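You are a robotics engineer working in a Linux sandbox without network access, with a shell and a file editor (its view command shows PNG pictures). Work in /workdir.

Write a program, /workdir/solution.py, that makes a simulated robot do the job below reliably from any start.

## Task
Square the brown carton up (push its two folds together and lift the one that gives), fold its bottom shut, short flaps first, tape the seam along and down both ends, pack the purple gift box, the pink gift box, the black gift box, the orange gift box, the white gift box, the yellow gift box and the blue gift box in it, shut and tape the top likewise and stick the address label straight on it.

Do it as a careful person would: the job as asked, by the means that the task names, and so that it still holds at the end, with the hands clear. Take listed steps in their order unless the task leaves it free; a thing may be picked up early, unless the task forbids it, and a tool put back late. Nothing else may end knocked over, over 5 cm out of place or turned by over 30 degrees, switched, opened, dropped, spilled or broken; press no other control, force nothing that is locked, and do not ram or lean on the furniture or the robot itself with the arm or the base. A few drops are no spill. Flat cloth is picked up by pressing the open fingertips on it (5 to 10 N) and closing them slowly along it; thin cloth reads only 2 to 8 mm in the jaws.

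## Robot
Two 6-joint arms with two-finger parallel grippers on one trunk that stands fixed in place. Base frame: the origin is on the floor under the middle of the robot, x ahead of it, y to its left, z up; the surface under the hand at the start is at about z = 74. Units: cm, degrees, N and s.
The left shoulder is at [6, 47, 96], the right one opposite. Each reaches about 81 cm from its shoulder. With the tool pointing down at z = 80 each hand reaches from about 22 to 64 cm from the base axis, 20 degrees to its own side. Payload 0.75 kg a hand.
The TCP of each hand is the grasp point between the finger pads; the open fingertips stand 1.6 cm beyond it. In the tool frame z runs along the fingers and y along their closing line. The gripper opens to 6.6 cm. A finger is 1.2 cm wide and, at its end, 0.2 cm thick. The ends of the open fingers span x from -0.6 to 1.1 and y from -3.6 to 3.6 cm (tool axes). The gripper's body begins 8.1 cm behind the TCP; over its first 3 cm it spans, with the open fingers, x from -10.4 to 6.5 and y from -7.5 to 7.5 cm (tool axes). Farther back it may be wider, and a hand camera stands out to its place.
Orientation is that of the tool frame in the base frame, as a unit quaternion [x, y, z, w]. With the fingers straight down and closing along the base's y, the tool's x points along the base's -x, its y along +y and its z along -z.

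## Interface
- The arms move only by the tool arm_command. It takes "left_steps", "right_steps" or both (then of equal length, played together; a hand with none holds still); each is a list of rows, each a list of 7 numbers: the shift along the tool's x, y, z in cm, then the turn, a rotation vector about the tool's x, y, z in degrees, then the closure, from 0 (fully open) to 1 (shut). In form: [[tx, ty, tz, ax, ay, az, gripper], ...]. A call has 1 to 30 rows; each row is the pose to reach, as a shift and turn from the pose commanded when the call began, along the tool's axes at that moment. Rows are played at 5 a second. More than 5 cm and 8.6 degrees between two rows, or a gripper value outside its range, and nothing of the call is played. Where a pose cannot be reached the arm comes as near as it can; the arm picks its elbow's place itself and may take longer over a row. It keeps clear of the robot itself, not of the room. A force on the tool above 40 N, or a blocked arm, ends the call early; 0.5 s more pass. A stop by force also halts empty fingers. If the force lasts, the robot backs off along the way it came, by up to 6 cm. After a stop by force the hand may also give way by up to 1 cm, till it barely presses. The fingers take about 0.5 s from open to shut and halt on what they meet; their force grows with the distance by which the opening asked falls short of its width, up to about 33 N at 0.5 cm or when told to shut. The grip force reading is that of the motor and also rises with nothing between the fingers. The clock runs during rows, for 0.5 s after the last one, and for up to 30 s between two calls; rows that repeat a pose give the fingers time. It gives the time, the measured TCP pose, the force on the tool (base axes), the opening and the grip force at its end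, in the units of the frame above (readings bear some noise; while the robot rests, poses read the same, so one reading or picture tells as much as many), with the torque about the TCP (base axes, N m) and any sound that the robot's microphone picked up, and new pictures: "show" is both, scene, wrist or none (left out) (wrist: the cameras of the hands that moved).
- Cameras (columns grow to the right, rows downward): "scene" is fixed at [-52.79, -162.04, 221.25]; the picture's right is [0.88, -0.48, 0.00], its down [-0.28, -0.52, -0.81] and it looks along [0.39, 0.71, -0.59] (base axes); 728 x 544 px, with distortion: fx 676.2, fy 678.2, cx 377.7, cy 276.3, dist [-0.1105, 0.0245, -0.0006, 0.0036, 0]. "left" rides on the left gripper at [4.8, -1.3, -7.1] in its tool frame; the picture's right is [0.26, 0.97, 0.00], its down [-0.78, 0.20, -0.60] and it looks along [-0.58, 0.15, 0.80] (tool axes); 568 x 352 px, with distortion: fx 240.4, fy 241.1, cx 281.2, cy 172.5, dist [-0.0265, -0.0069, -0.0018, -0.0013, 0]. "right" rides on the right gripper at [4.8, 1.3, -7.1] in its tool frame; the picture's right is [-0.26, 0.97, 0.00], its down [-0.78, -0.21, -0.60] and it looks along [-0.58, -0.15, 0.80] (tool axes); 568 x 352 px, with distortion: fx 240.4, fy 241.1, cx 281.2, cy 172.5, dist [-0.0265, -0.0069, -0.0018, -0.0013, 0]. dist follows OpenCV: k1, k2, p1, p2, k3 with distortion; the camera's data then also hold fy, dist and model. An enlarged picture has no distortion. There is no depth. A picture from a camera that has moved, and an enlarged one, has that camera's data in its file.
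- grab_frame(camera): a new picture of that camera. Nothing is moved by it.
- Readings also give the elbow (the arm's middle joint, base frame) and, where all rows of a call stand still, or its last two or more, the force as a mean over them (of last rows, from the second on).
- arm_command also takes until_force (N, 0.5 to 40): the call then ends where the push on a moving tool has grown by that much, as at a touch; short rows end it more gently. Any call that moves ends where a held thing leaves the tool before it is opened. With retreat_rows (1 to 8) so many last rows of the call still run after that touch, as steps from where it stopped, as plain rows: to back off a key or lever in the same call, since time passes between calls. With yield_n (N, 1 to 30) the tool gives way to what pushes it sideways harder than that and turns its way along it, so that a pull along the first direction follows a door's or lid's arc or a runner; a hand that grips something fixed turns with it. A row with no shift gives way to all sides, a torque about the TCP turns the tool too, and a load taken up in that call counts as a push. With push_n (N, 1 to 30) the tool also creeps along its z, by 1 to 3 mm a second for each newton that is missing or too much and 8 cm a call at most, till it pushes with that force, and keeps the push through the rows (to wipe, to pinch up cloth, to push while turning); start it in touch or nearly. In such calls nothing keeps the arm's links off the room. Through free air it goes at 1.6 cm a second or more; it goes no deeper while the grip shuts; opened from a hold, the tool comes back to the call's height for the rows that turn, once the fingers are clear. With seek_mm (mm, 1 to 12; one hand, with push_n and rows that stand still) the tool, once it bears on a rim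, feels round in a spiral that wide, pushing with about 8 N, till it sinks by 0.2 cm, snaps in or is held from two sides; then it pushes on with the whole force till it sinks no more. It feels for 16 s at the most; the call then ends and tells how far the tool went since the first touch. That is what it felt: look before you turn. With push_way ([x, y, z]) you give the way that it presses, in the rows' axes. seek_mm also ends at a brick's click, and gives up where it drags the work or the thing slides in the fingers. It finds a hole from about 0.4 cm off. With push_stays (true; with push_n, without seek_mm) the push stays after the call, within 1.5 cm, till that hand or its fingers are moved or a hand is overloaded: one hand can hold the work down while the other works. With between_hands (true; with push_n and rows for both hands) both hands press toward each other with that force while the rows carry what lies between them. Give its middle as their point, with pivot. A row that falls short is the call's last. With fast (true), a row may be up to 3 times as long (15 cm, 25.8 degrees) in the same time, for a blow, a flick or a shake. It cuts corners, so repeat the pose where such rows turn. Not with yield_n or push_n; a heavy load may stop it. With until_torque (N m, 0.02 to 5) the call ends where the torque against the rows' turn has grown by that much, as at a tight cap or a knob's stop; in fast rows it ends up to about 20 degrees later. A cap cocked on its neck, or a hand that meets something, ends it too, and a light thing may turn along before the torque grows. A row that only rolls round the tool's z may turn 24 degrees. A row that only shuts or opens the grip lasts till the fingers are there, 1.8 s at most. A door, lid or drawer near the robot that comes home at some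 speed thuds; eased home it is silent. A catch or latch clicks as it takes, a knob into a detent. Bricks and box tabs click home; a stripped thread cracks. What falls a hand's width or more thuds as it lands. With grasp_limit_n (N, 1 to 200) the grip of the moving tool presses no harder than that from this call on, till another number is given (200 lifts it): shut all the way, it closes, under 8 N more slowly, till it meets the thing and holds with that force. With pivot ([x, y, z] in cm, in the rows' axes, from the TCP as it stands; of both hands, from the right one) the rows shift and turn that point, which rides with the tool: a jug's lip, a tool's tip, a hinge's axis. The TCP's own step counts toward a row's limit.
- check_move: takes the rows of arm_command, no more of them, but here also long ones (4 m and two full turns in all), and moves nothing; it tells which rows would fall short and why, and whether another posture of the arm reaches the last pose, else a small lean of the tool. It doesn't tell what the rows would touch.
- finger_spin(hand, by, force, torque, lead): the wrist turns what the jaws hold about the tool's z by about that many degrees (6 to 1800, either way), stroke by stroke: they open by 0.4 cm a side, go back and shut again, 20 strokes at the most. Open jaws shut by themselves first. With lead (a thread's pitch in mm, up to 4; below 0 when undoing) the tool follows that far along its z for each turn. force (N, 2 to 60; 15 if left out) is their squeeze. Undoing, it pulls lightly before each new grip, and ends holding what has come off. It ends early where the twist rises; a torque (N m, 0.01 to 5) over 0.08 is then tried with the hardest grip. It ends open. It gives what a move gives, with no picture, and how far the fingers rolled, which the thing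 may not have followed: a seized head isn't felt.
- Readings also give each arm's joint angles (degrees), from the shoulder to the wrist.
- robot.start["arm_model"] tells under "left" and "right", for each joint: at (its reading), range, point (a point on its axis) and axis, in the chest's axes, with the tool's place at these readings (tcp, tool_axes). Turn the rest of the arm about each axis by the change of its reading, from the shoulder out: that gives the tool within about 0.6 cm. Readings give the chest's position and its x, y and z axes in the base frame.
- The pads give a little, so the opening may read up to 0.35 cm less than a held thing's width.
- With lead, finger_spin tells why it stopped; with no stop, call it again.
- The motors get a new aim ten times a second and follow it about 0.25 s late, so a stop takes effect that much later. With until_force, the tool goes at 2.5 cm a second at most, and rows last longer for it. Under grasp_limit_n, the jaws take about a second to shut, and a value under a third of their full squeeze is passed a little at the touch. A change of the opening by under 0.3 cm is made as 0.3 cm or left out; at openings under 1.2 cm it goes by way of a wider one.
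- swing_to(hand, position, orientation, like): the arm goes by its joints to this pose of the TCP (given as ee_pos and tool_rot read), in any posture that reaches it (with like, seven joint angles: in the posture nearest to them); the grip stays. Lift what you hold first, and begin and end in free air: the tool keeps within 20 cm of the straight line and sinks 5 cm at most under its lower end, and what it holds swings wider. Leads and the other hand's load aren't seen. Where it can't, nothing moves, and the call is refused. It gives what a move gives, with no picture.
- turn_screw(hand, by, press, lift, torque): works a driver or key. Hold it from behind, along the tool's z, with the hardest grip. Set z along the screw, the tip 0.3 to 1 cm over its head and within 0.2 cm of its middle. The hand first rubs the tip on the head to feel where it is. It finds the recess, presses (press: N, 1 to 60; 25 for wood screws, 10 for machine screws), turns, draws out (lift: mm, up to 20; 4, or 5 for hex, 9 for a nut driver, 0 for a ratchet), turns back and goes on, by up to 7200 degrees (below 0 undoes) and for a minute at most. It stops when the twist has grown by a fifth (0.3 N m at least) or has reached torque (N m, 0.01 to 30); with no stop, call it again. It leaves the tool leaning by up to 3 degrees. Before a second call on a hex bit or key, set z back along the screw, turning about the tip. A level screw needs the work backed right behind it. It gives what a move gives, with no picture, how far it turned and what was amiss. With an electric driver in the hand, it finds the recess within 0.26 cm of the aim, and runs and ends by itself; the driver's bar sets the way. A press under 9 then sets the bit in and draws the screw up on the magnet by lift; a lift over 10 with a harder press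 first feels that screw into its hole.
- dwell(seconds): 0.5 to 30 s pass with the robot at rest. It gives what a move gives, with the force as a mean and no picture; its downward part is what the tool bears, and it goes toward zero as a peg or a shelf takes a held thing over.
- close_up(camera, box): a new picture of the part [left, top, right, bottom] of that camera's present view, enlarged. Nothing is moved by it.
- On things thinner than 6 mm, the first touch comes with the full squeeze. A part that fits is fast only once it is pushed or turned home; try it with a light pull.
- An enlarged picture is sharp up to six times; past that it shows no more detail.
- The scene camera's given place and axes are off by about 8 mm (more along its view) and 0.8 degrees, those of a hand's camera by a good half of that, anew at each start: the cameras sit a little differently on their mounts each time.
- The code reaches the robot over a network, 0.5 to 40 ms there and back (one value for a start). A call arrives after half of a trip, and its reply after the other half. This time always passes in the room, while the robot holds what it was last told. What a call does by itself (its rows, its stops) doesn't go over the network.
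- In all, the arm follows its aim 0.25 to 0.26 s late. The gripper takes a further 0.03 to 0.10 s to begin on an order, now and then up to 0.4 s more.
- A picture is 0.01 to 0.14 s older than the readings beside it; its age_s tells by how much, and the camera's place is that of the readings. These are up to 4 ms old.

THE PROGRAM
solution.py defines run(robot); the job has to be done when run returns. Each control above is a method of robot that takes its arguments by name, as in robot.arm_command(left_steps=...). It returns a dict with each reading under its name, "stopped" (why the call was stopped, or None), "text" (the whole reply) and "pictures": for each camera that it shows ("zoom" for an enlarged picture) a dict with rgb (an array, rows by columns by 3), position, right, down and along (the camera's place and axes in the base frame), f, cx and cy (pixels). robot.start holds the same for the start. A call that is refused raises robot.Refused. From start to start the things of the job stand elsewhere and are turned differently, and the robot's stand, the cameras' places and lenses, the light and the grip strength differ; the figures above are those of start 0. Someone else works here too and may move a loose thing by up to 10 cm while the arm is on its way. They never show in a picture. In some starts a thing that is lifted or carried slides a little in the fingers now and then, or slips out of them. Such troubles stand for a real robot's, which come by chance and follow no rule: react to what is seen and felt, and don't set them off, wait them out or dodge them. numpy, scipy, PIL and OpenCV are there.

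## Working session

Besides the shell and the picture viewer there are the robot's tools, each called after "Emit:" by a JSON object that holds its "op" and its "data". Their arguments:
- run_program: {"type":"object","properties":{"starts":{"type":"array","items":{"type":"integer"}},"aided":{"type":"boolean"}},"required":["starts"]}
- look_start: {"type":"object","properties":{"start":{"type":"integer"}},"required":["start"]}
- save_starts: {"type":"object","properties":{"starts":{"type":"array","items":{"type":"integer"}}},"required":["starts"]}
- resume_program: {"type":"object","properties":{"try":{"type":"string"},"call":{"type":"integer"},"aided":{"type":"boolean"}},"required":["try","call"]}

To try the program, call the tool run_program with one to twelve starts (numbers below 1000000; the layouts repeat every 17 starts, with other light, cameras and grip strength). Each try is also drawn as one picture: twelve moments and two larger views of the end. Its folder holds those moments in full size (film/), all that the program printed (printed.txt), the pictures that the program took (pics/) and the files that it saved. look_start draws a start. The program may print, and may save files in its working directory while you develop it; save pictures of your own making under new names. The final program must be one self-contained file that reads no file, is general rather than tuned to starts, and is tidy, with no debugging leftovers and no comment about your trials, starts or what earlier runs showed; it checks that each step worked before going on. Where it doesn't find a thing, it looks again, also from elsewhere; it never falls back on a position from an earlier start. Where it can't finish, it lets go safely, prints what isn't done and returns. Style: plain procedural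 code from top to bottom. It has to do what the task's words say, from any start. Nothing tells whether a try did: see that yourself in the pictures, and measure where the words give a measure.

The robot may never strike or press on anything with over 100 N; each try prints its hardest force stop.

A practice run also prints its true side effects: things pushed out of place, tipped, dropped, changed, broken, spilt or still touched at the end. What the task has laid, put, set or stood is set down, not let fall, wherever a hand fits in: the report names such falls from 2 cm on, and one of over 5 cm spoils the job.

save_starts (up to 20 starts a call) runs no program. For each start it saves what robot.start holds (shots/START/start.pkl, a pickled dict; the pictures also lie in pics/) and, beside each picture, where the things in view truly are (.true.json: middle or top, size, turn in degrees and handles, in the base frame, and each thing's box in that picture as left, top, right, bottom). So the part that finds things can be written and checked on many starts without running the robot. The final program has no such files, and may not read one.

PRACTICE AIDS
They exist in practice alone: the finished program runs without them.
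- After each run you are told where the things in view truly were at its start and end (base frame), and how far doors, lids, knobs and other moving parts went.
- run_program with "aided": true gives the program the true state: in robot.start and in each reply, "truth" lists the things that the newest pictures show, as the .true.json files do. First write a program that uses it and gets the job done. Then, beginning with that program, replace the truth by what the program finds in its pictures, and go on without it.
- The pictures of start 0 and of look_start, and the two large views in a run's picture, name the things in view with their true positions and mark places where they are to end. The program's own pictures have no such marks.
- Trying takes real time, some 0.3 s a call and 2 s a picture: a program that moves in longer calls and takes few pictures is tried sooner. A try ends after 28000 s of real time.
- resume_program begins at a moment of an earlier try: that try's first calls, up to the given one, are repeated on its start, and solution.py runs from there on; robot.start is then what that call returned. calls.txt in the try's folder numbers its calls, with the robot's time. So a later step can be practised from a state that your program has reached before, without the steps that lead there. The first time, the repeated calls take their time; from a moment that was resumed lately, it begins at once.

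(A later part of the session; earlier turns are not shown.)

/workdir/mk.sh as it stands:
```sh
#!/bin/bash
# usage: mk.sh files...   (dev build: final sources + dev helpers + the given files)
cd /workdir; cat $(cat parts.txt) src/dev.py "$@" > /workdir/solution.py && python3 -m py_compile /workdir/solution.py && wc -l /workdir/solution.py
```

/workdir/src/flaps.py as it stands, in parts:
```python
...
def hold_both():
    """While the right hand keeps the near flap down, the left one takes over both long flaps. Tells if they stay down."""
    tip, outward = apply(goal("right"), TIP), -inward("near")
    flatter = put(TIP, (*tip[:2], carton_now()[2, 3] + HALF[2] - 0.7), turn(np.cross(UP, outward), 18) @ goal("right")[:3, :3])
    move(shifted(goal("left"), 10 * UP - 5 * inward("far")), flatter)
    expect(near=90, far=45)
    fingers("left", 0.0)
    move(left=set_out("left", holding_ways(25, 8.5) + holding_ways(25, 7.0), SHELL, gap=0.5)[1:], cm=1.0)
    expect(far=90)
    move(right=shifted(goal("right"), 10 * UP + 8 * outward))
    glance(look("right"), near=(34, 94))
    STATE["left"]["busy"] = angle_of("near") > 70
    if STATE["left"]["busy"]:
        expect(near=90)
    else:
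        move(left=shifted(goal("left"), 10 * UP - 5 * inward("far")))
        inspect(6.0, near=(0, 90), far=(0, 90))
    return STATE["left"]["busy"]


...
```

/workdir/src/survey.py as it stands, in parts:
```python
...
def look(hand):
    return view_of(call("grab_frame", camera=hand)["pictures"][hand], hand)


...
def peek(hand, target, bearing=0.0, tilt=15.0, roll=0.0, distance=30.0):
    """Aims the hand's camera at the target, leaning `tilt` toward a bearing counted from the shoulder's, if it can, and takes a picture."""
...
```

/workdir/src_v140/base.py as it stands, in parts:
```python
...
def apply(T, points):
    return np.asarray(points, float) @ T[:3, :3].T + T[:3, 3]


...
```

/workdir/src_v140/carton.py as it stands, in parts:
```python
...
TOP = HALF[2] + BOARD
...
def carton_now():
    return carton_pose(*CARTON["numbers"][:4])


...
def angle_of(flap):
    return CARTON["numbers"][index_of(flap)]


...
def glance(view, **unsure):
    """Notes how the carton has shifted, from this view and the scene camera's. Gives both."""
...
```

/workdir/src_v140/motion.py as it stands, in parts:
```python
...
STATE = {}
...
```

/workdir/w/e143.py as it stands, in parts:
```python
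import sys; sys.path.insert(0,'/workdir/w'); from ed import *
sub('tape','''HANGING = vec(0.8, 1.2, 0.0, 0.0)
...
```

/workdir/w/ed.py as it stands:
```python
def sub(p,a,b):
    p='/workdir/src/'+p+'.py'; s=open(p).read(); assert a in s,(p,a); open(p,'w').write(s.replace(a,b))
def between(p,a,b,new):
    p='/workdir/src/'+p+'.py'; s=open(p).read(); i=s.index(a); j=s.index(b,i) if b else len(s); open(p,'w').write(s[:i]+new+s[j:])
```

```bash
cd /workdir && cat src/gifts.py src/pack.py
```

```text
# ---------------------------------------------------------------- gift boxes

GIFT_SQUEEZE = 16
SLOPES = (0, -15, 15, -30, 30, -42, 42, -52)


def lying_about(but=()):
    """The solids of the things on the table, which may hide something."""
    return solids_at({name: place for name, place in PLACES.items() if name not in but}) + stand_solids()


def look_around(hand, point, reach, style):
    """Further views of a place: by this hand, and by the scene camera with the arms out of its way, as far as they are free."""
    views = [peek(hand, point, *style, distance=33)]
    if in_carton(point, reach - 3):
        views += [peek(hand, carton_now()[:3, 3], style[0] + bearing, tilt, distance=36) for bearing, tilt in ((0, 3), (70, 18), (-70, 18))]
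    for arm in HANDS:
        if reach > 15 and not STATE[arm]["busy"]:
            views.append(peek(arm, point, -style[0], 20, distance=40))
            stand_aside(arm, point + disc(12, 6))
    return views + [zoom(point, reach + 5)]


def gifts_near(views, name, reach, carton, fallen):
    """The places of the loose gift boxes around where this one was. After a fall it may lie on its side, or in the carton."""
    was, lies = PLACES[name][:2], {tuple(PLACES[name][3:])}
    loose = [gift for gift in GIFTS if gift in PLACES and np.hypot(*(PLACES[gift][:2] - was)) < reach + 3]
    lies |= {tuple(PLACES[gift][3:]) for gift in loose} | ({(), (1,)} if fallen else set())
    if fallen and in_carton(was, reach):
        lies |= {(tipped, 4 * BOARD + layer * GIFT[2]) for tipped in (0, 1) for layer in range(3)}
    packed = [gift for gift in GIFTS if gift not in PLACES and max(map(len, lies)) > 1]
    found = find_gifts(views, loose + packed, lying_about(but=loose) + carton, was, reach, sorted(lies))
    return {gift: found[gift] for gift in loose if gift in found}


def find_again(hand, name, views, fallen=False):
    """Finds a thing where it was or near there; failing that it looks from elsewhere. Tells how far it has moved."""
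    was, carton = PLACES[name][:2], sum((ROOM.get(part, []) for part in SHELL), [])
    rounds = ((2.0, None), (13, None if name in GIFTS else (-30, 20, 0)), (15, (0, 10, 0)), (20, (70, 30, 60)), (70, (-70, 30, -60)))
    for reach, style in rounds[2 * fallen:]:
        if style:
            views = views + look_around(hand, vec(*was, TABLE + 2), reach, style)
        if name in GIFTS:
            found = gifts_near(views, name, reach, carton, fallen or reach > 15)
        elif name == "gun" and (fallen or reach > 15):
            found = {name: find_fallen_gun(views, lying_about(but=[name]) + carton) if reach > 15 else None}
        else:
            found = {name: find(views, name, lying_about(but=[name]) + carton, was, reach)}
        if found.get(name) is not None:
            for thing, place in found.items():
                note(thing, place)
            return np.hypot(*(PLACES[name][:2] - was))
    raise Trouble("the %s is not to be found" % title(name))


def still_there(hand, name, views):
    """Looks once more at a thing that the hand is poised over, and tells if it has stayed within 2 cm of its place."""
    poised = STATE[hand]["q"]
    if find_again(hand, name, views) > 2.0:
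        return False
    if STATE[hand]["q"] is not poised:
        travel(hand, poised)
    return True


def title(name):
    return name + " gift box" if name in GIFTS else dict(gun="tape gun", feeder="label feeder").get(name, name)


def gift_grip(slope, quarter, twist=0.0):
    """The tool's pose on a gift box, in the box's frame; the hand leans by `slope` to the side of its camera."""
    return put((0.25, 0, 0.8), (0, 0, GIFT[2] - 1.2), rot_z(90 * quarter + twist) @ rot_y(180 + slope))


def from_above(T, height):
    return [shifted(T, height * UP), T]


def grasp_ways(name, slope, twist=0):
    """The ways to a gift box, along the fingers, and up. A grip that is askew by `twist` turns the box on by as much before it rises."""
    x, y, yaw, *lie = PLACES[name]
    ways, depth = [], 8.0 * in_carton((x, y))
    for quarter, turned in [(quarter, turned) for quarter in range(4) for turned in (0, 180)[:1 + any(lie[:1])]]:
        T, last = (gift_pose(x, y, yaw + turned + more, *lie) @ gift_grip(slope, quarter, twist) for more in (0, twist))
        ways.append([shifted(T, UP - (6 + depth) * T[:3, 2]), shifted(T, 0.5 * UP - 2.5 * T[:3, 2]), T, last, shifted(last, 7 * UP - depth * T[:3, 2])])
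    return ways


def held_gift(hand, expected):
    """The pose of the gift box in the tool's frame, as the hand's camera shows it; None if the hand holds none."""
    if not 3.2 < opening(hand) < 5.6:
        return None
    T, view = at(hand), look(hand)
    held = lambda x: pose((x[0], 0, x[1])) @ expected @ pose((0, 0, 0), turn(expected[1, :3], x[2]))
    numbers, _, share = fit_edges([view], lambda x: gift_at(T @ held(x)), (0, 0, 0), (0.6, 0.5, 6), (20, 12, 7, 4, 3))
    return held(numbers) if share > 0.25 else expected


def close_on(hand, name, slope, twist=0):
    """Shuts the hand on a gift box, and gives its way; None if the box has been moved or is in the fingers' way."""
    fingers(hand, 0.0)
    set_out(hand, grasp_ways(name, slope, twist), [name], gap=0.8)
    if not still_there(hand, name, [look(hand)]):
        return None
    way = min(grasp_ways(name, slope, twist), key=lambda way: np.linalg.norm(rotvec(goal(hand)[:3, :3].T @ way[0][:3, :3])))
    if move(**{hand: way[:3]}, cm=1.5) and lag(hand)[2] < 0.9:
        fingers(hand, 1.0, 5, grasp_limit_n=GIFT_SQUEEZE)
        return way
    move(**{hand: way[0]})
    find_again(hand, name, [], fallen=True)
    return None


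def take_gift(hand, name, slope):
    """Picks the gift box up, and gives its pose in the tool's frame; None if it does not sit squarely in the fingers."""
    way = close_on(hand, name, slope)
    if way is None:
        return None
    if 3.2 < opening(hand) < 5.15:
        move(**{hand: way[4]})
        K = held_gift(hand, inv(gift_grip(slope, 0)))
        if K is not None:
            STATE[hand]["held"] = np.array([(*apply(K, (x, y, z)), 1.2) for x in (-1.5, 1.5) for y in (-1.5, 1.5) for z in (1.1, 2.7)])
            STATE[hand]["gift"] = name, K
            del PLACES[name], ROOM[name]
            return K
    let_go(hand, 0.0)
    find_again(hand, name, [], fallen=True)
    return None


def turn_gift(hand, name, slope, twist):
    """Turns a gift box where it stands with a grip that is askew, which is too weak to carry it by."""
    way = close_on(hand, name, slope, twist)
    if way is not None:
        move(**{hand: shifted(way[3], 0.2 * UP)}, degrees=3)
        let_go(hand, 0.0)
        PLACES[name] = PLACES[name] + twist * (np.arange(len(PLACES[name])) == 2)
        find_again(hand, name, [look(hand)])


def let_go(hand, closure, rise=8.0):
    fingers(hand, closure)
    STATE[hand].update(held=np.zeros((0, 4)), load=None, gift=None)
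    move(**{hand: shifted(goal(hand), rise * UP)}, cm=2.0)


def ways_down(hand, B):
    return [from_above(shifted(B, UP), 6)]


def setting_ways(hand, K, B, approach):
    """The tool's ways to set a gift box down at B, whichever side comes first; `approach` gives the box's, to 1 cm above."""
    return [[P @ pose((0, 0, 0), rot_z(90 * quarter)) @ inv(K) for P in way] for way in approach(hand, B) for quarter in range(4)]


def set_gift(hand, name, K, B, approach):
    """Sets the held gift box down at this pose. Tells if it stayed in the hand till then; if not, it is looked for."""
    merit, number, way, q = rate(hand, setting_ways(hand, K, B, approach), reach=8, gap=0.8)
    if merit < -1.2:
        raise Trouble("the %s hand cannot set the %s down" % (hand, title(name)))
    STATE[hand]["halted"] = B
    travel(hand, q)
    seen = held_gift(hand, K)
    if seen is not None:
        way = [T @ K @ inv(seen) for T in way]
        if move(**{hand: way}, cm=1.5):
            T = shifted(way[-1], -lag(hand).clip(-0.5, 0.5) * (1, 1, 0))
            move(**{hand: shifted(T, -1.35 * UP)}, cm=0.6)
    kept = opening(hand) > 3.2
    let_go(hand, 0.1, 3.5)
    move(**{hand: [T for T in way[::-1] if T[2, 3] > goal(hand)[2, 3]]})
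    if not kept:
        print("LOST", name)
        PLACES[name] = vec(*STATE[hand]["halted"][:2, 3], 0)
        find_again(hand, name, [], fallen=True)
    return kept


def free_spots(hand, name, busy):
    """Places on the table that are free and handy for this hand, the nearest first."""
    spots = PLAN[::8, ::8].reshape(-1, 3) + TABLE * UP
    room = ruler(blocks_but((name, "table")) + busy)(np.column_stack([spots + 6 * UP, np.full(len(spots), 3.0)])).min(0)
    out = np.linalg.norm((spots - SHOULDER[hand])[:, :2], axis=1)
    good = (room > 4.5) & (spots[:, 0] > STATE["edge"] + 5) & (out > 26) & (out < 56) & (np.abs(spots[:, 1]) < 53)
    cost = np.linalg.norm(spots[:, :2] - PLACES[name][:2], axis=1) + 3 * np.maximum(out - 46, 0) - 3 * np.minimum(room, 7)
    return spots[good][np.argsort(cost[good])]


def hand_for(name):
    return HANDS[int(PLACES[name][1] < -0.8)]


def roomiest_grip(name):
    """The hand, the slope and the twist with the most room at this gift box. Slopes beyond the usual ones take a tipped box from above."""
    def merit(grip):
        hand, slope, twist = grip
        room = rate(hand, grasp_ways(name, slope, twist), (name, other(hand)), gap=0.8)[0]
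        return min(room, 0.6 if slope in SLOPES else 0.2) - abs(slope) / 500

    hands, tipped = HANDS if in_carton(PLACES[name]) else [hand_for(name)], any(PLACES[name][3:4])
    for hand in hands:
        fingers(hand, 0.0)
    square_ = max(((hand, slope, 0) for hand in hands for slope in SLOPES + (75, 90, 105, -75, -90, -105) * tipped), key=merit)
    if tipped or merit(square_) > -0.1:
        return square_
    return max([square_] + [(hand, slope, twist) for hand in hands for slope in SLOPES for twist in (12, -12, 20, -20)], key=merit)


def move_aside(name, busy):
    """Puts a gift box upright on a free and handy place, off these blocks. One that lies on its side where the hand
    has no room to lean is first brought out as it lies."""
    for attempt in range(7):
        hand, slope, twist = roomiest_grip(name)
        if rate(hand, grasp_ways(name, slope, twist), [name], gap=0.8)[0] < 0.5:
            stand_aside(other(hand), vec(*PLACES[name][:2], TABLE)[None])
        if twist:
            turn_gift(hand, name, slope, twist)
            continue
        lies = [(0,)] if slope in SLOPES else [(-45, 1), (-135, 1)]
        places = [vec(*spot_[:2], bearing_of(spot_ - SHOULDER[hand]) + yaw, *tipped) for spot_ in free_spots(hand, name, busy)[:40] for yaw, *tipped in lies]
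        grips = [gift_pose(*place) @ gift_grip(slope if slope in SLOPES else min(SLOPES), quarter) for place in places for quarter in range(4)]
        room, number = rate(hand, [from_above(T, 7) for T in grips], [name])[:2]
        if room < 0:
            raise Trouble("there is no room for the %s" % title(name))
        K = take_gift(hand, name, slope)
        if K is not None and set_gift(hand, name, K, gift_pose(*places[number // 4]), ways_down):
            note(name, places[number // 4])
            find_again(hand, name, [look(hand)])
            if len(PLACES[name]) == 3:
                return
    raise Trouble("could not move the %s" % title(name))


# ---------------------------------------------------------------- packing

# Places in the carton, and the layer. They leave room for the right short flap to swing down.
BERTHS = ((-4.6, 3.2, 0), (-4.6, -3.2, 0), (2.0, 3.2, 0), (2.0, -3.2, 0), (-5.5, 3.2, 1), (-5.5, -3.2, 1), (-0.2, 0.0, 1))
FLOOR = 3 * BOARD - HALF[2]


def splay_ways(flap):
    """A shut hand bends a long flap outward from inside."""
    ways = []
    for slope, slant, flip in [(slope, slant, flip) for slope in (8, 14) for slant in (0, 0.2, 0.35) for flip in (1, -1)]:
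        axes = tool_axes(lean(inward(flap), slope) + slant * inward("lefthand"), flip * inward("lefthand"))
        way = [put(TIP, place, axes) for place in on_flap(flap, np.linspace(22, -85, 12), 6.5, -3.0, -1)]
        ways.append([shifted(way[0], 5 * UP)] + way + [shifted(way[-1], 13 * UP)])
    return ways


def splay_long_flaps():
    """Bends both long flaps outward at once, to make room for the hands."""
    for hand in HANDS:
        fingers(hand, 1.0)
    left, right = set_out_both(dict(left=splay_ways("far"), right=splay_ways("near")), ("walls", "near", "far"), gap=0.8)
    move(left[1:-1], right[1:-1], cm=1.0)
    call("dwell", seconds=4)
    move(left[-1], right[-1])
    expect(near=-42, far=-42)
    inspect(near=(-70, 10), far=(-70, 10))


def ways_in(hand, B):
    """A gift box's ways from over the open carton to B. It leans toward the shoulder, and slides to the left at the last."""
    C = carton_now()
    axis, beside = np.cross(UP, SHOULDER[hand] - C[:3, 3]), B[:3, 3] + 1.5 * C[:3, 0]
    places = [C[:3, 3] + 14.5 * UP, vec(*(0.6 * beside + 0.4 * C[:3, 3])[:2], C[2, 3] + 6), beside + 4.8 * UP, beside + UP, B[:3, 3] + UP]
    return [[pose(place + 0.05 * tilt * UP, turn(axis, tilt) @ B[:3, :3]) for place, tilt in zip(places, (last + more, last + more / 3, last + more / 5, last, last))]
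            for last in (0, 4, 8, 12) for more in (10, 22)]


def berth_pose(name):
    x, y, layer = BERTHS[GIFTS.index(name)]
    return carton_now() @ pose((x, y, FLOOR + layer * GIFT[2]))


def packing_grip(name):
    """The hand and the slope that suit both the gift box's place and its berth best, after their merit."""
    hand = hand_for(name)
    fingers(hand, 0.2)
    stand_aside(other(hand), carton_now()[None, :3, 3])
    setting = lambda slope: rate(hand, setting_ways(hand, inv(gift_grip(slope, 0)), berth_pose(name), ways_in), reach=8, gap=0.8)[0]
    merits = [(min(rate(hand, grasp_ways(name, slope), [name], gap=0.8)[0], 0.5) + min(setting(slope), 0.3) - abs(slope) / 300, hand, slope) for slope in SLOPES[:5]]
    return max(merits)


def lies_in(hand, name):
    """Notes how the carton has shifted, and tells if the gift box shows in its berth; if not, it is looked for on the table."""
    for bearing, tilt in ((0, 5), (60, 20), (-60, 20)):
        views = glance(peek(hand, berth_pose(name)[:3, 3], bearing, tilt, distance=34))
        B = berth_pose(name)
        model = lambda x: gift_at(shifted(B, x[:3]) @ pose((0, 0, 0), rot_z(x[3])))
        numbers, _, share = max((fit_edges(views, model, (*shift, 0), (1, 1, 0.5, 8), (12, 8, 5, 3), others=blocks_but([name])) for shift in disc(1.5, 1.5)),
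                                key=lambda fit: fit[2])
        print("packed", name, numbers.round(1), round(share, 2))
        if share > 0.35:
            ROOM.update({gift: gift_at(berth_pose(gift)) for gift in GIFTS if gift not in PLACES})
            return True
    PLACES[name] = vec(*B[:2, 3], 0)
    find_again(hand, name, [], fallen=True)
    return False


def pack(name):
    for attempt in range(7):
        merit, hand, slope = packing_grip(name) if len(PLACES[name]) == 3 else (-1, None, None)
        if merit < 0:
            move_aside(name, [])
            merit, hand, slope = packing_grip(name)
        K = take_gift(hand, name, slope)
        if K is not None and set_gift(hand, name, K, berth_pose(name), ways_in) and lies_in(hand, name):
            return
    raise Trouble("could not pack the %s" % title(name))


def pack_all():
    splay_long_flaps()
    for name in GIFTS:
        pack(name)
    for name in GIFTS:
        del ROOM[name]
    inspect()
```

```bash
cd /workdir && cat src/setup.py src/label.py
```

```text
# ---------------------------------------------------------------- setting the carton up

DIAGONAL = -50.0


def workplace():
    return vec(max(37.0, STATE["edge"] + 8.5), -3.5, DIAGONAL)


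def anvil_way(F, along):
    """The left hand, half open, standing on the table behind the left fold."""
    T = F @ put(TIP, (-13.3, along - 0.6, -0.2), tool_axes(lean(X, 27), -Y))
    return [shifted(T, 10 * UP), shifted(T, 2 * UP), T]


def pusher(F, along, flip, x, z, slope=12.0):
    """The open right hand with the inside of its rear finger's tip at this place of the carton's cross-section."""
    return F @ put((0.25, 3.3 * flip, 1.6), (x, along, z), tool_axes(lean(-X, slope), flip * X))


def pusher_way(F, along, flip, first=2.0, push=3.2):
    """The right hand comes down beside the right fold, and carries it on an arc from this angle of the wall to past upright."""
    fold = lambda angle: vec(10.6 + 17 * np.cos(np.radians(angle)), 0.3 + 17 * np.sin(np.radians(angle)))
    x, z = fold(first) + (2.8, -0.2)
    way = [pusher(F, along, flip, x, z + rise, np.interp(first, (20, 120), (12, 45))) for rise in (8 if first < 8 else 4, 2, 0)]
    for angle in np.linspace(first, 100, 24):
        x, z = fold(angle) + unit((-13.4, 0.3) - fold(angle)) * np.interp(angle, (2, 30, 60, 120), (push, 0.8 * push, 1.6, 1.2))
        way.append(pusher(F, along, flip, x, z, np.interp(angle, (20, 120), (12, 45))))
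    return way


def fold_places(F, ignore):
    """Where along the folds the hands have the most room, and how much."""
    options = []
    for along in (0, -2, 2, -4, 4):
        left = rate("left", [anvil_way(F, np.clip(along, -3, 3))], ignore)
        right = rate("right", [pusher_way(F, along, flip) for flip in (1, -1)], ignore)
        options.append((min(left[0], right[0]) - 0.05 * abs(along), along))
    return max(options)


def drag_ways(hand, F, G):
    """A shut hand bears on the flat carton with the back of a finger, and takes it from F to G."""
    ways = []
    for way_in in (SIDE[hand] * X, Y, unit(Y + SIDE[hand] * X)):
        for flip in (1, -1):
            T = put(TIP, (7 - 11 * SIDE[hand], 0, -0.1), tool_axes(lean(way_in, 25), flip * way_in))
            ways.append([shifted(F @ T, 6 * UP)] + [blend(F, G, t) @ T for t in (0, 0.5, 1)] + [shifted(G @ T, 6 * UP)])
    return ways


def squaring_place():
    """The nearest place for the flat carton where it can be squared and stood up."""
    now, fixed, best = PLACES["carton"], ("carton", "table", *GIFTS, *HANDS), (-99, None)
    rim = [(x, y, z) for x in range(-12, 30, 2) for y in (-13.3, -6.5, 0, 6.5, 13.3) for z in (1, 5)]
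    places = [vec(*(now[:2] + shift[:2] + 8.5 * (heading(now[2]) - heading(yaw))[:2]), yaw) for shift in disc(7.5, 1.5) for yaw in (now[2], -82, -90)]
    for place in sorted(places, key=lambda place: np.linalg.norm((place - now) / (1, 1, 4))):
        G, cost = flat_pose(*place), 0.2 * far_off(place) + 0.03 * np.linalg.norm((place - now) / (1, 1, 4))
        merit = min(ruler(blocks_but(fixed))(np.column_stack([apply(G, rim), np.zeros(len(rim))])).min() / 2, 0.8)
        if merit - cost > best[0]:
            merit = min(merit, fold_places(G, fixed)[0])
        if merit - cost > best[0]:
            merit = min(merit, rate("left", standing_ways(carton_pose(*place), workplace()), fixed)[0])
        best = max(best, (merit - cost, place), key=lambda item: item[0])
    return best[1]


def make_room(place):
    """Moves the gift boxes that lie where the hands or the carton will have to be, or that the carton would hide."""
    F, G, W = flat_pose(*PLACES["carton"]), flat_pose(*place), flat_pose(*workplace())
    busy = [block(G, (-22, -6.5, 0), (35, 6.5, 9)), block(W, (-14.5, -11, 0), (14.5, 11, 9)), block(W @ pose((0, 0, 0), rot_z(-40)), (-14.5, -11, 0), (14.5, 11, 9))]
    if far_off(place):
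        busy += [block(blend(F, G, t), (-12, -13.5, 0), (29, 13.5, 9)) for t in (0.5, 1)]
    busy.append(block(np.eye(4), (40, -20, TABLE), (80, 16, TABLE + 9)))
    for name in sorted(GIFTS, key=lambda name: -np.hypot(*(PLACES[name] - PLACES["carton"])[:2])):
        if ruler(busy)(vec(*PLACES[name][:2], TABLE + 2, 3.3)[None]).min() < 0:
            move_aside(name, busy)


def far_off(place):
    return np.hypot(*(place - PLACES["carton"])[:2]) > 1.4 or abs(place[2] - PLACES["carton"][2]) > 4


def find_flat():
    F = flat_pose(*PLACES["carton"])
    find_again("left", "carton", [peek(hand, apply(F, (x, 0, 1)), tilt=10) for hand, x in zip(HANDS, (-8, 25))] + [zoom(apply(F, (8, 0, 0)), 24)])


def lay_ready():
    """Slides the flat carton to where there is room to square it."""
    find_flat()
    place = squaring_place()
    for attempt in range(3):
        make_room(place)
        if not far_off(place):
            return
        for hand in HANDS:
            fingers(hand, 1.0)
        F, G = flat_pose(*PLACES["carton"]), flat_pose(*place)
        left, right = set_out_both({hand: drag_ways(hand, F, G) for hand in HANDS}, ("carton", "table"))
        move(left[1:], right[1:], cm=1.0)
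        note("carton", place)
        find_flat()


def break_folds(F, along, flip, height, firm):
    """Pushes the flat carton's folds together with this force and lifts the right one a little.
    Gives the rest of the hand's way; None if no fold gave."""
    beside = pusher_way(F, along, flip)[2]
    land("right", shifted(beside, -1.3 * UP))
    rise = np.clip(at("right")[2, 3] - beside[2, 3] + height, -0.7, 0.7)
    move(right=shifted(beside, rise * UP), cm=0.5)
    for push in np.arange(2.0, 5.0, 0.4):
        way = [shifted(T, rise * UP) for T in pusher_way(F, along, flip, push=push)]
        if not move(right=way[3], cm=0.7) or np.hypot(*STATE["reply"]["right_wrist_force"][:2]) > firm:
            break
    pressed = lag("right") @ F[:3, 0]
    if move(right=way[4:12]) and lag("right") @ F[:3, 0] < pressed + 0.3:
        return way[12:]
    move(right=way[10:1:-1])
    move(right=way[0])
    return None


def press_over(F, way):
    """Carries the right fold on till the walls lean as far as they go, and keeps them so till the creases have yielded."""
    move(right=way)
    for _ in range(12):
        if lag("right")[2] < 1.5 and np.linalg.norm(STATE["reply"]["right_wrist_force"]) < 21:
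            move(right=shifted(goal("right"), F[:3, :3] @ (-0.1, 0, -0.55)), cm=0.6)
    call("dwell", seconds=15)
    move(right=[shifted(way[-1], F[:3, :3] @ shift) for shift in ((0, 0, 0), (4, 0, 2), (9, 0, 6), (12, 0, 10))], cm=1.5)


def square():
    """Pushes the carton's two folds together till the right one rises, and so far over that it springs back to square."""
    expect(place=PLACES.pop("carton"), shear=88.0)
    del ROOM["carton"]
    for attempt in range(5):
        F, angle, ignore = flat_pose(*CARTON["numbers"][:3]), max(2.0, 90 - angle_of("shear")), (*SHELL, "table")
        fingers("left", 0.5)
        fingers("right", 0.0)
        along = fold_places(F, (*ignore, *HANDS))[1]
        left = set_out("left", [anvil_way(F, np.clip(along, -3, 3))], (*ignore, "right"), gap=1.0)
        flip = max((1, -1), key=lambda flip: rate("right", [pusher_way(F, along, flip, angle)], (*ignore, "left"), gap=1.0)[0])
        way = set_out("right", [pusher_way(F, along, flip, angle)], (*ignore, "left"), gap=1.0)
        move(left[1], way[1])
        land("left", left[2])
        if angle < 8:
            way = break_folds(F, along, flip, 0.7 - 0.12 * attempt, 26 + 1.5 * attempt)
        else:
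            move(right=way[2:4], cm=0.7)
            way = way[4:]
        if way:
            press_over(F, way)
        move(left=[shifted(goal("left"), F[:3, :3] @ shift) for shift in ((-1.5, 0, 2), (-6, 0, 16))])
        expect(place=(*apply(F, (5, 0, 0))[:2], CARTON["numbers"][2]), shear=0.0)
        inspect(7.0, [dict(CARTON, numbers=numbers) for numbers in varied(CARTON["numbers"], 3, (20, 40, 88))], shear=(-20, 88))
        if angle_of("shear") < 9:
            return
    raise Trouble("the carton would not stay square")


def standing_way(C, S, flip, slant):
    """The left hand takes the upper long flap of the lying carton C and swings it up till it stands at S."""
    G = pose((-4.5, HALF[1], 11.2), tool_axes(rot_y(-slant) @ -UP, flip * Y))
    first = C @ pose(G[:3, 3], rot_x(-12) @ G[:3, :3])
    last = S @ pose(G[:3, 3], rot_x(-11) @ G[:3, :3])
    back = shifted(first, -6 * (C @ G)[:3, 2])
    way = [shifted(back, 6 * UP), back, first]
    for t in np.linspace(0, 1, 7):
        T, tilts = blend(first, last, t), np.radians(89 * t + vec(0, 4, 8))
        way.append(pose((*T[:2, 3], TABLE + 2 + (17.2 * np.cos(tilts) + (11.5 + S[2, 3] - TABLE) * np.sin(tilts)).max()), T[:3, :3]))
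    return way + [shifted(S @ G, -0.3 * UP)]


def standing_ways(C, place):
    return [standing_way(C, upright_pose(*place), flip, slant) for slant in (25, 40, 55, 10) for flip in (1, -1)]


def stand_up():
    """Stands the lying carton up at the workplace, with the flaps that face the robot on top."""
    for attempt in range(4):
        fingers("left", 0.0)
        stand_aside("right", upright_pose(*workplace())[None, :3, 3])
        way = set_out("left", standing_ways(carton_now(), workplace()), SHELL)
        move(left=way[1])
        move(left=way[2], cm=1.5)
        fingers("left", 1.0, 6, grasp_limit_n=200)
        move(left=way[3:], cm=1.5, degrees=4)
        fingers("left", 0.5)
        move(left=shifted(goal("left"), 7 * UP - 4 * goal("left")[:3, 2]))
        before = dict(CARTON)
        CARTON["lying"] = False
        expect(place=workplace())
        inspect(4.0, [before])
        if not CARTON["lying"]:
            return set_straight()
    raise Trouble("could not stand the carton up")


def set_straight():
    """Takes the standing carton by its near long flap, and draws it to the workplace if it is off."""
    for attempt in range(3):
        off = CARTON["numbers"][:3] - workplace()
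        if np.hypot(*off[:2]) < 1.6 and abs(off[2]) < 4:
            return
        C, S = carton_now(), upright_pose(*workplace())
        grips = [hinge_of("near")[0] @ pose((0, 0, 0), rot_x(-angle_of("near"))) @ pose((0, 0, 6.8), tool_axes(lean(X, slant), flip * Y))
                 for slant in (0, 20, -20, 35, -35) for flip in (1, -1)]
        fingers("right", 0.3)
        stand_aside("left", S[None, :3, 3])
        way = set_out("right", [[C @ G @ pose((0, 0, -6))] + [blend(C, S, t) @ G for t in (0, 0.33, 0.66, 1)] for G in grips], SHELL)
        move(right=way[1], cm=1.5)
        fingers("right", 1.0, 5, grasp_limit_n=200)
        move(right=way[2:], cm=1.0, degrees=3)
        fingers("right", 0.5)
        move(right=goal("right") @ pose((0, 0, -7)))
        expect(place=workplace())
        inspect(4.0)


def tipping_way(hand, C, L, flip, swing_):
    """A shut hand presses the back of a finger on an end wall, and rolls the carton from C onto its far wall, at L."""
    way_in = SIDE[hand] * X
    hold = lambda gap: put((0.25, flip * 0.2, 1.6), vec(0, -5.3, 0.3) - way_in * (HALF[0] + 0.3 + gap),
                           rot_x(swing_) @ tool_axes(lean(way_in, 28), flip * way_in))
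    way = [shifted(C @ hold(3), 4 * UP), C @ hold(2), C @ hold(-0.8)]
    for t in np.linspace(0, 1, 10):
        B = blend(C, pose(L[:3, 3], L[:3, :3] @ rot_x(90)), t) @ pose((0, 0, 0), rot_x(-90 * t))
        low = apply(B, [(0, y, z) for y in (-8.9, 8.9) for z in (-13.7, 5.2)])[:, 2].min()
        way.append(shifted(B, (TABLE + 1.5 - low) * UP) @ hold(-0.8))
    return way + [L @ hold(-0.8), L @ hold(2), shifted(L @ hold(3), 8 * UP)]


def tip_over():
    """Rolls the carton between both hands from its open top onto its side, with that top toward the robot."""
    place = vec(workplace()[0] + 4, -3, -90)
    for attempt in range(4):
        C, L = carton_now(), flat_pose(*place, TABLE + HALF[1] + BOARD) @ pose((0, 0, 0), rot_x(-90))
        for hand in HANDS:
            fingers(hand, 1.0)
        left, right = set_out_both({hand: [tipping_way(hand, C, L, flip, swing_) for swing_ in (60, 50) for flip in (1, -1)] for hand in HANDS}, SHELL)
        move(left[1], right[1], hold=2)
        move(left[2], right[2], cm=1.0)
        move(left[3:-3], right[3:-3], cm=2.0, degrees=4)
        move(left[-3:-1], right[-3:-1], cm=1.0)
        move(left[-1], right[-1])
        before = dict(CARTON)
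        CARTON.update(lying=True, bottom=True, taped=False)
        expect(place=place, shear=0, **dict.fromkeys(FLAPS, 0))
        inspect(4.0, [before])
        if CARTON["lying"]:
            return
    raise Trouble("could not turn the carton over")


# ---------------------------------------------------------------- the label

# Its frame: at the end that the feeder offers, with x along it.
LABEL, NIP, LABEL_Y = vec(11.4, 7.6), 1.5, 3.7
PITCHES = (22, 30, 40)


def label_solids(L, bends):
    """The label in thirds, each bent down from the one before."""
    solids = []
    for bend in bends:
        L = L @ pose((0, 0, 0), rot_y(bend))
        solids.append(block(L, (0, -LABEL[1] / 2, 0), (LABEL[0] / 3, LABEL[1] / 2, 0.02)))
        L = L @ pose((LABEL[0] / 3, 0, 0))
    return solids


def label_grip(pitch, slant, flip, slid=np.eye(4)):
    """The tool's pose on the label, which it bends down by `pitch` without twisting it."""
    return pose(NIP * X, rot_y(pitch)) @ inv(slid) @ put(TIP, (0, 0, 0), tool_axes(heading(slant), flip * UP))


def unprinted(view, point):
    """The view without the dark print of a label at this point."""
    kernel = cv2.getStructuringElement(cv2.MORPH_ELLIPSE, (2 * int(0.45 * scale_at(view, point)) + 1,) * 2)
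    return dict(view, tone=cv2.morphologyEx(view["tone"], cv2.MORPH_CLOSE, kernel))


def offered_label(pulled=0.0, aside=0.0, yaw=0.0, bend=0.0):
    """The label on the feeder, drawn out so far: its solids, and its frame."""
    far = flat_pose(*PLACES["feeder"]) @ pose((aside, 3.1 - pulled, 7.5), rot_z(yaw - 90))
    solids = label_solids(far, (0, bend * np.clip(pulled / 3.8, 0, 1), bend))
    return solids, pose(solids[-1][0, 1:3].mean(0), far[:3, :3] @ rot_z(180))


def find_label():
    """Looks how far the label has come out of the feeder."""
    point, views = apply(offered_label()[1], (2, 0, 0)), []
    for bearing, tilt in ((0, 20), (50, 40), (-50, 40)):
        views += [peek("left", point, bearing, tilt, distance=24), zoom(point, 14)]
        fits = [fit_edges(views, lambda x: offered_label(*x)[0], (pulled, 0, 0, bend), (1, 0.7, 5, 8), (16, 10, 6, 4, 3, 2))
                for pulled in np.arange(0, 7, 1.5) for bend in (3, 20)]
        numbers, _, share = max(fits, key=lambda fit: fit[2])
        print("offered", numbers.round(1), round(share, 2))
        if share > 0.4:
            return numbers
    raise Trouble("the label is lost")


def peeling_way(G, lie):
    L = offered_label(*lie)[1]
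    back = shifted(L @ G, -4 * unit((L @ G)[:3, 2] * (1, 1, 0)))
    return [shifted(back, 5 * UP), back, L @ G] + [L @ pose((x, 0, z)) @ G for x, z in ((min(lie[0] - 6, -1), 1), (lie[0] - 10.5, 4), (lie[0] - 9, 12))]


def laying_way(G):
    """The label's far end lands first, and the fingers come down on an arc about it."""
    reach = LABEL[0] - NIP
    places = [vec(LABEL[0] / 2 - NIP - reach * np.cos(angle), LABEL_Y, TOP + reach * np.sin(angle)) for angle in np.radians((42, 32, 24, 16, 9, 5))]
    return [carton_now() @ pose(place) @ G for place in [places[0] + 3 * UP] + places]


def carry_label(way, cm):
    """A label that bends may stop the move as if it were lost, so the hand goes on."""
    for T in way:
        if not move(left=T, cm=cm):
            move(left=T, cm=cm)


def held_label(slant, flip):
    """How the label has slid and turned in the left fingers, as the cameras show it; None if they hold none."""
    nip = at("left") @ inv(label_grip(0, slant, flip)) @ pose(NIP * X)
    slid = lambda x: pose((x[0], x[1], 0), rot_z(x[2]))
    model = lambda x: label_solids(nip @ slid(x) @ pose((-NIP, 0, x[5]), rot_x(x[6])), (x[3], x[4], x[4] / 2))
    starts = [(out, 0, yaw, droop, 12, 0, 0) for yaw in (0, -12, 12, -25, 25, -38, 38) for out, droop in ((0, 0), (1.1, 0), (1.1, 25))]
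    middle, views = apply(nip, (4.2, 0, -1)), []
    for count, (bearing, tilt) in enumerate(((0, 25), (-45, 40), (40, 45))):
        views += [unprinted(view, middle) for view in (peek("right", middle, bearing, tilt, distance=24), zoom(middle, 14))]
        if count:
            fits = [fit_edges(views, model, start, (0.7, 0.7, 7, 5, 8, 0.4, 4), (16, 10, 6, 4, 3, 2)) for start in starts]
            numbers, _, share = max(fits, key=lambda fit: fit[2] - abs(fit[0][2]) / 600)
            print("label", numbers.round(1), round(share, 2))
            if share > 0.38 - 0.06 * (count - 1):
                return slid(numbers[:3] * (1, 1, abs(numbers[2]) > 2.5))
    return None


def laying_ways(slant, flip, slid=np.eye(4)):
    return [laying_way(label_grip(pitch, slant, flip, slid)) for pitch in PITCHES]


def take_label():
    """Peels the label off the feeder and brings it over the carton. Gives the left hand's ways to lay it straight."""
    holds, lie = [(slant, flip) for slant in (0, -20, 20, -35, 35, -50, 50) for flip in (1, -1)], np.zeros(4)
    for attempt in range(6):
        fingers("left", 0.6)
        stand_aside("right", carton_now()[None, :3, 3])
        styles = [(pitch, *hold) for hold in holds if rate("left", laying_ways(*hold), SHELL)[0] > 0.3 for pitch in PITCHES]
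        merit, number, _, q = rate("left", [peeling_way(label_grip(*style), lie) for style in styles], ["feeder"], reach=8, gap=1.0)
        if merit < -0.3:
            break
        G, hold = label_grip(*styles[number]), styles[number][1:]
        print("style", styles[number], round(merit, 2))
        travel("left", q)
        if not (lie.any() or still_there("left", "feeder", [look("left"), zoom(vec(*PLACES["feeder"][:2], TABLE + 6), 14)])):
            continue
        way = peeling_way(G, lie)
        move(left=way[1])
        move(left=way[2], cm=1.0)
        fingers("left", 1.0, 5, grasp_limit_n=200)
        carry_label(way[3:], 1.2)
        STATE["left"]["held"] = np.array([(*apply(inv(label_grip(0, *hold)), (x, y, -0.15 * x)), 2.0) for x in (4, 9) for y in (-2.5, 2.5)])
        set_out("left", laying_ways(*hold), SHELL)
        STATE["left"]["held"] = np.zeros((0, 4))
        slid = held_label(*hold)
        if slid is not None:
            return laying_ways(*hold, slid)
        lie = find_label()
    raise Trouble("could not peel the label off")


def dab(axes, x, y, depth=0.8):
    """The way of the shut right hand onto a place of the label."""
    return [carton_now() @ put(TIP, (x, LABEL_Y + y, TOP + z), axes) for z in (3, 1, -depth)]


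def press_label(axes, places):
    for x, y in places:
        way = dab(axes, x, y)
        move(right=way[:2])
        move(right=way[2], cm=0.7, hold=2)
        move(right=way[0])


def label_lies():
    """Looks whether the label lies flat and straight on the carton's top."""
    views = inspect()
    C = carton_now() @ pose((0, LABEL_Y, TOP + 0.05), rot_z(180))
    model = lambda x: label_solids(C @ pose((x[0], x[1], 0), rot_z(x[2])) @ pose((-LABEL[0] / 2, 0, 0)), (0, 0, -x[3]))
    views = [unprinted(view, C[:3, 3]) for view in views + [peek("left", C[:3, 3], 40, 45, distance=22)]]
    fits = [fit_edges(views, model, (x, y, yaw, 0), (1, 1, 5, 10), (12, 8, 5, 3, 2)) for x, y, _ in disc(1.5, 1.5) for yaw in (0, -15, 15)]
    numbers, _, share = max(fits, key=lambda fit: fit[2])
    print("lies", numbers.round(1), round(share, 2))
    return share > 0.27 and abs(numbers[2]) < 10 and numbers[3] < 11


def stick_label():
    """Lays the label on the far half of the top, has the right hand keep it there while the left lets go, and presses it on."""
    ways = take_label()
    stand_aside("right", carton_now()[None, :3, 3])
    carry_label(set_out("left", ways, SHELL)[1:], 0.7)
    fingers("right", 1.0)
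    options = [tool_axes(lean(unit(Y - 0.4 * X), slope), flip * X) for slope in (25, 35, 45) for flip in (1, -1)]
    ways = [[shifted(dab(axes, 3.8, 0)[0], 3 * UP)] + dab(axes, 3.8, 2.6) + dab(axes, 0, 0) for axes in options]
    axes = carton_now()[:3, :3].T @ set_out("right", ways, SHELL)[0][:3, :3]
    press_label(axes, [(3.8, 0)])
    move(right=dab(axes, 0, 0), cm=0.8)
    fingers("left", 0.85)
    move(left=[shifted(goal("left"), rise * UP - back * inward("lefthand")) for back, rise in ((3.5, 0.7), (12, 9))], cm=1.0)
    move(right=dab(axes, 0, 0)[0])
    for attempt in range(2):
        press_label(axes, [(x, y) for x in (-3.8, 0, 3.8) for y in (0, -2.6, 2.6)])
        move(right=shifted(goal("right"), 6 * UP))
        if label_lies():
            return
        set_out("right", [dab(axes, 0, 0)[:1]])
    raise Trouble("the label does not lie flat and straight")
```

```bash
cd /workdir && cat w/x3.py w/all.py src/dev.py | head -220; ls runs | tail -5; cat odd.sh sum.sh
```

```text
def trial(robot):
    whole(robot, 141, {"334": 445, "337": 440}[os.getcwd()[-3:]])

def trial(robot):
    whole(robot)


import pickle, os, glob, copy
from PIL import Image
np.set_printoptions(precision=2, suppress=True, linewidth=200)
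DEV = dict(n=0, log=[])
_call = call

def call(name, **arguments):
    reply = _call(name, **arguments)
    DEV["n"] += 1
    if reply.get("stopped") and name != "arm_command": print(DEV["n"], name, "stopped", reply["stopped"])
    if reply.get("truth"): DEV["truth"] = reply["truth"]
    return reply

_move = move
def move(*a, **k):
    ok = _move(*a, **k)
    r = STATE["reply"]
    for h in HANDS:
        if k.get(h) is not None and ok:
            s = STATE[h]
            DEV["log"].append((h, s["q"], posture(h, s["aim"], s["q"])[0], posture(h, at(h), s["q"])[0], s["slack"], r[h + "_wrist_force"], r[h + "_ft_torque"], DEV["n"], s["load"]))
    return ok

def show(h, tag=""):
    r = STATE["reply"]; T = at(h); A = goal(h)
    print(DEV["n"], tag, h[0], "pos", T[:3, 3].round(1), "lag", lag(h).round(1), "rot", rotvec(T[:3, :3] @ A[:3, :3].T).round(1), "F", np.round(r[h + "_wrist_force"]), "w", r[h + "_grip_width"], "q", joints(h).round().astype(int))

def dproject(p, X):
    d = np.atleast_2d(X) - p["position"]
    z = d @ p["along"]
    x, y = d @ p["right"] / z, d @ p["down"] / z
    return np.column_stack([p["cx"] + p["f"] * x, p["cy"] + p.get("fy", p["f"]) * y])

def snap(cam, name=None, box=None):
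    r = call("grab_frame", camera=cam) if box is None else call("close_up", camera=cam, box=[int(b) for b in box])
    p = next(iter(r["pictures"].values()))
    name = "%s%03d" % (name or cam[0], DEV["n"])
    Image.fromarray(p["rgb"]).save(name + ".png")
    pickle.dump(p | {"truth": r.get("truth"), "tools": {h: at(h) for h in HANDS}, "q": {h: motor_angles(h) for h in HANDS}, "w": {h: opening(h) for h in HANDS}, "slack": {h: STATE[h]["slack"] for h in HANDS}}, open(name + ".pkl", "wb"))
    return p

def dzoom(X, radius=25):
    p = DEV.get("scene") or STATE["robot"].start["pictures"]["scene"]
    u, v = dproject(p, X)[0]
    r = radius * p["f"] / np.linalg.norm(X - p["position"])
    return snap("scene", "z", [max(0, u - r * 1.33), max(0, v - r), min(727, u + r * 1.33), min(543, v + r)])

def things():
    t = DEV.get("truth") or STATE["robot"].start["truth"]
    return t["things"] if isinstance(t, dict) else t

def truth(name):
    return next((x for x in things() if x["name"] == name), None)

def angles(X=None, radius=25):
    snap("scene") if X is None else dzoom(np.asarray(X, float), radius)
    short = lambda s: "".join(w[0] for w in s.replace("brown carton", "").replace("bottom", "B").replace("top", "T").replace("flap", "").replace("wall", "W").replace("red tape", "").split()) or "C"
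    print("   ", DEV["n"], "; ".join("%s %s" % (short(x["name"]), "%d" % x["now"] if "now" in x else (x.get("centre", x.get("top")), x.get("yaw"), x.get("tilt"))) for x in sorted(things(), key=lambda x: x["name"]) if "carton" in x["name"] or "tape" in x["name"]))

_view_of = view_of
def view_of(picture, hand=None):
    v = _view_of(picture, hand)
    name = "%s%03d" % (hand[0] if hand else "S" if "dist" in picture and np.any(picture["dist"]) else "z", DEV["n"])
    if "robot" in STATE and DEV.get("save", True):
        pickle.dump(picture | {"truth": DEV.get("truth"), "q": {h: motor_angles(h) for h in HANDS}, "w": {h: opening(h) for h in HANDS}, "cal": calib()}, open(name + ".pkl", "wb"))
        Image.fromarray(picture["rgb"]).save(name + ".png")
    v["file"] = name
    return v

def calib():
    return copy.deepcopy(dict(mount=MOUNT, shoulder=SHOULDER, offsets={h: STATE[h]["offsets"] for h in HANDS}, places=PLACES, room=ROOM, carton=CARTON, gun=GUN, held={h: STATE[h]["held"] for h in HANDS}))

def versus():
    """Found places against the truth."""
    T = {t["name"]: t for t in things()}; out = []
    for n, p in PLACES.items():
        t = next((t for k, t in T.items() if "yaw" in t and "centre" in t and (k == "brown carton" if n == "carton" else n + " gift" in k if n in GIFTS else k.endswith(n))), None)
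        if t: out.append("%s %.1f %.1f %.0f" % (n[:3], p[0] - t["centre"][0], p[1] - t["centre"][1], wrap(p[2] - t["yaw"], 90 if n in GIFTS else 360)))
    print("   vs truth:", "; ".join(out))

def checkpoint(**extra):
    keep = {k: v for k, v in STATE.items() if k != "robot"}
    keep["reply"] = {k: v for k, v in keep["reply"].items() if k != "pictures"}
    pickle.dump(dict(state=keep, n=DEV["n"], truth=DEV.get("truth"), scene=DEV.get("scene") or STATE["robot"].start["pictures"]["scene"], extra=extra, cal=calib()), open("ck%d.pkl" % DEV["n"], "wb"))
    print("CHECKPOINT", DEV["n"])

def resume(robot, run, n):
    c = pickle.load(open("/workdir/runs/%03d_start%s/ck%d.pkl" % (run, DEV.get("start") or os.getcwd().split("start")[-1], n), "rb"))
    if "state" in c: STATE.update(c["state"])
    else:
        STATE["reply"] = c["last"]
        for h in HANDS: STATE[h] = dict(q=c["q"][h], grip=c["grip"][h], load=None, slack=c["slack"][h], goal=c["goal"][h], aim=c["aim"][h])
    STATE["robot"] = robot
    for h in HANDS: STATE[h].setdefault("busy", False); STATE[h].setdefault("gift", None)
    if "cal" in c:
        for d, k in ((MOUNT, "mount"), (SHOULDER, "shoulder"), (PLACES, "places"), (ROOM, "room"), (CARTON, "carton"), (GUN, "gun")): d.update(c["cal"].get(k, {}))
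    DEV.update(n=c["n"], scene=c["scene"], truth=c.get("truth"))
    return c["extra"]

def run(robot):
    try:
        trial(robot)
    except (Trouble, robot.Refused) as e:
        import traceback; print("TROUBLE", DEV["n"], e, [f.name for f in traceback.extract_tb(e.__traceback__)][2:]); checkpoint(); snap("scene"); clear_away()
    pickle.dump(DEV["log"], open("log.pkl", "wb"))
    print(" " * 2500)

def state(tag=""):
    """The carton as believed, against the truth."""
    print(tag, "believed", CARTON["numbers"].round(1))
    angles(carton_now()[:3, 3], 28)

def start_or_resume(robot, run=None, n=None):
    if run: return resume(robot, run, n)
    begin(robot); mount_cameras(); furnish()
    STATE["scene"] = view_of(robot.start["pictures"]["scene"])
    survey(); GUN['home'] = PLACES['gun']; checkpoint()

if False:
    _roll = roll
    def roll(*places):
        for p in (places if DEV.get("slow") else [None]):
            _roll(*([p] if p else places)); C = inv(carton_now()); K0 = gun_in_tool(*GUN["seat"])
            print("  ", DEV["n"], "cmd", np.round(p or places[-1], 1), "read", (apply(C @ at("right") @ K0, ROLLER) - TOP * UP).round(1), "w", opening("right"), "left lag", (C[:3, :3] @ lag("left")).round(1))

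def gifts_truth(names=GIFTS):
    C = inv(carton_now()); out = []
    for n in names:
        t = truth(n + " gift box")
        if t: out.append("%s %s y%d t%d" % (n[:3], apply(C, t["centre"]).round(1), wrap(t["yaw"] - CARTON["numbers"][2], 90), t.get("tilt", 0)))
    t = truth("brown carton inside")
    print("   in C:", "; ".join(out), t and (apply(C, t["top"]).round(1), t["yaw"]))


NAMES = "lay_ready square stand_up crease_short_flaps fold_long_flaps tape_shut tip_over stand_up pack_all fold_top_flaps tape_shut stick_label".split()
def whole(robot, run=None, n=None, last=99):
    first = (start_or_resume(robot, run, n) or {}).get("step", 0)
    if not run and robot.start.get('truth'): versus()
    for k, step in list(enumerate(NAMES))[first:last]:
        DEV["step"] = step
        globals()[step]()
        print("==", k, step, "t=%d" % STATE["reply"]["time_s"], end=" "); checkpoint(step=k + 1)
    if last == 99: clear_away()
    print("ALL DONE")
141_start339
142_start337
143_start337
144_start337
145_start334
#!/bin/bash
# usage: odd.sh RUN : one line a start, with whatever was out of the ordinary
for d in /workdir/runs/$(printf %03d $1)_start*; do f=$d/printed.txt
echo "$(basename $d): $(grep -c 'ALL DONE' $f) done; t=$(grep '^==' $f | tail -1 | sed 's/.*t=//; s/ .*//'); gun $(grep -c '^gun' $f) tape $(grep -c '^tape' $f) insp $(grep -c '^inspect' $f) gl $(grep -c '^glance' $f) pk $(grep -c '^packed' $f) | $(grep '^lies' $f | sed 's/  */ /g' | tr '\n' ' ') $(grep -E '^(stopped|LOST|While|TROUBLE|Traceback)' $f | grep -v 'changed by as much' | sed 's/stopped: stopped//; s/(the readings.*//; s/; the commanded.*//' | cut -c1-170 | tr '\n' ';')"
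done
#!/bin/bash
# usage: sum.sh RUN [lines] [width]: the tail of each start's print-out
for d in /workdir/runs/$(printf %03d $1)_start*; do echo "--- $(basename $d)"; grep -v '^ *$' $d/printed.txt | sed 's/np.float64//g; s/  */ /g; s/CHECKPOINT /ck/' | tail -${2:-4} | cut -c1-${3:-200}; done
```

```bash
cd /workdir && python3 - <<'EOF'
import sys; sys.path.insert(0,'/workdir/w')
from ed import *
sub('flaps','''    glance(look("right"), near=(34, 94))
    STATE["left"]["busy"]''','''    glance(look("right"), near=(34, 94))
    if angle_of("near") <= 70:
        glance(peek("right", apply(carton_now(), (0, 0, TOP)), -65, 35), near=(34, 94))
    STATE["left"]["busy"]''')
EOF
./mk.sh w/all.py w/x3.py; head -5 runs/145_start334/calls.txt; grep -n "^glance\|^==" runs/145_start334/printed.txt | head -20
```

```text
2771 /workdir/solution.py
1 1.8 s swing_to
2 3.7 s swing_to
3 3.7 s grab_frame
4 4.0 s close_up
5 4.2 s close_up
1:glance [ 35.9  -2.1 -47.7  -2.5 -44.9 -43.7  98.4 102. ] 0.69
2:glance [ 35.9  -2.1 -47.7  -2.9  57.7  90.2  97.8 101. ] 0.81
4:glance [ 36.1  -1.9 -47.9  -2.6  88.9  89.6  90.5 102.1] 0.71
5:== 9 fold_top_flaps t=794 CHECKPOINT 495
16:glance [ 36.1  -1.8 -47.8  -3.4  90.7  90.4  90.2 102.8] 0.75
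17:glance [ 38.5  -4.  -48.   -2.1  90.2  90.7  91.  102.4] 0.65
18:glance [ 38.5  -4.  -48.   -2.1  84.3  88.3  91.7 102.4] 0.56
34:== 10 tape_shut t=905 CHECKPOINT 580
39:== 11 stick_label t=997 CHECKPOINT 653
```

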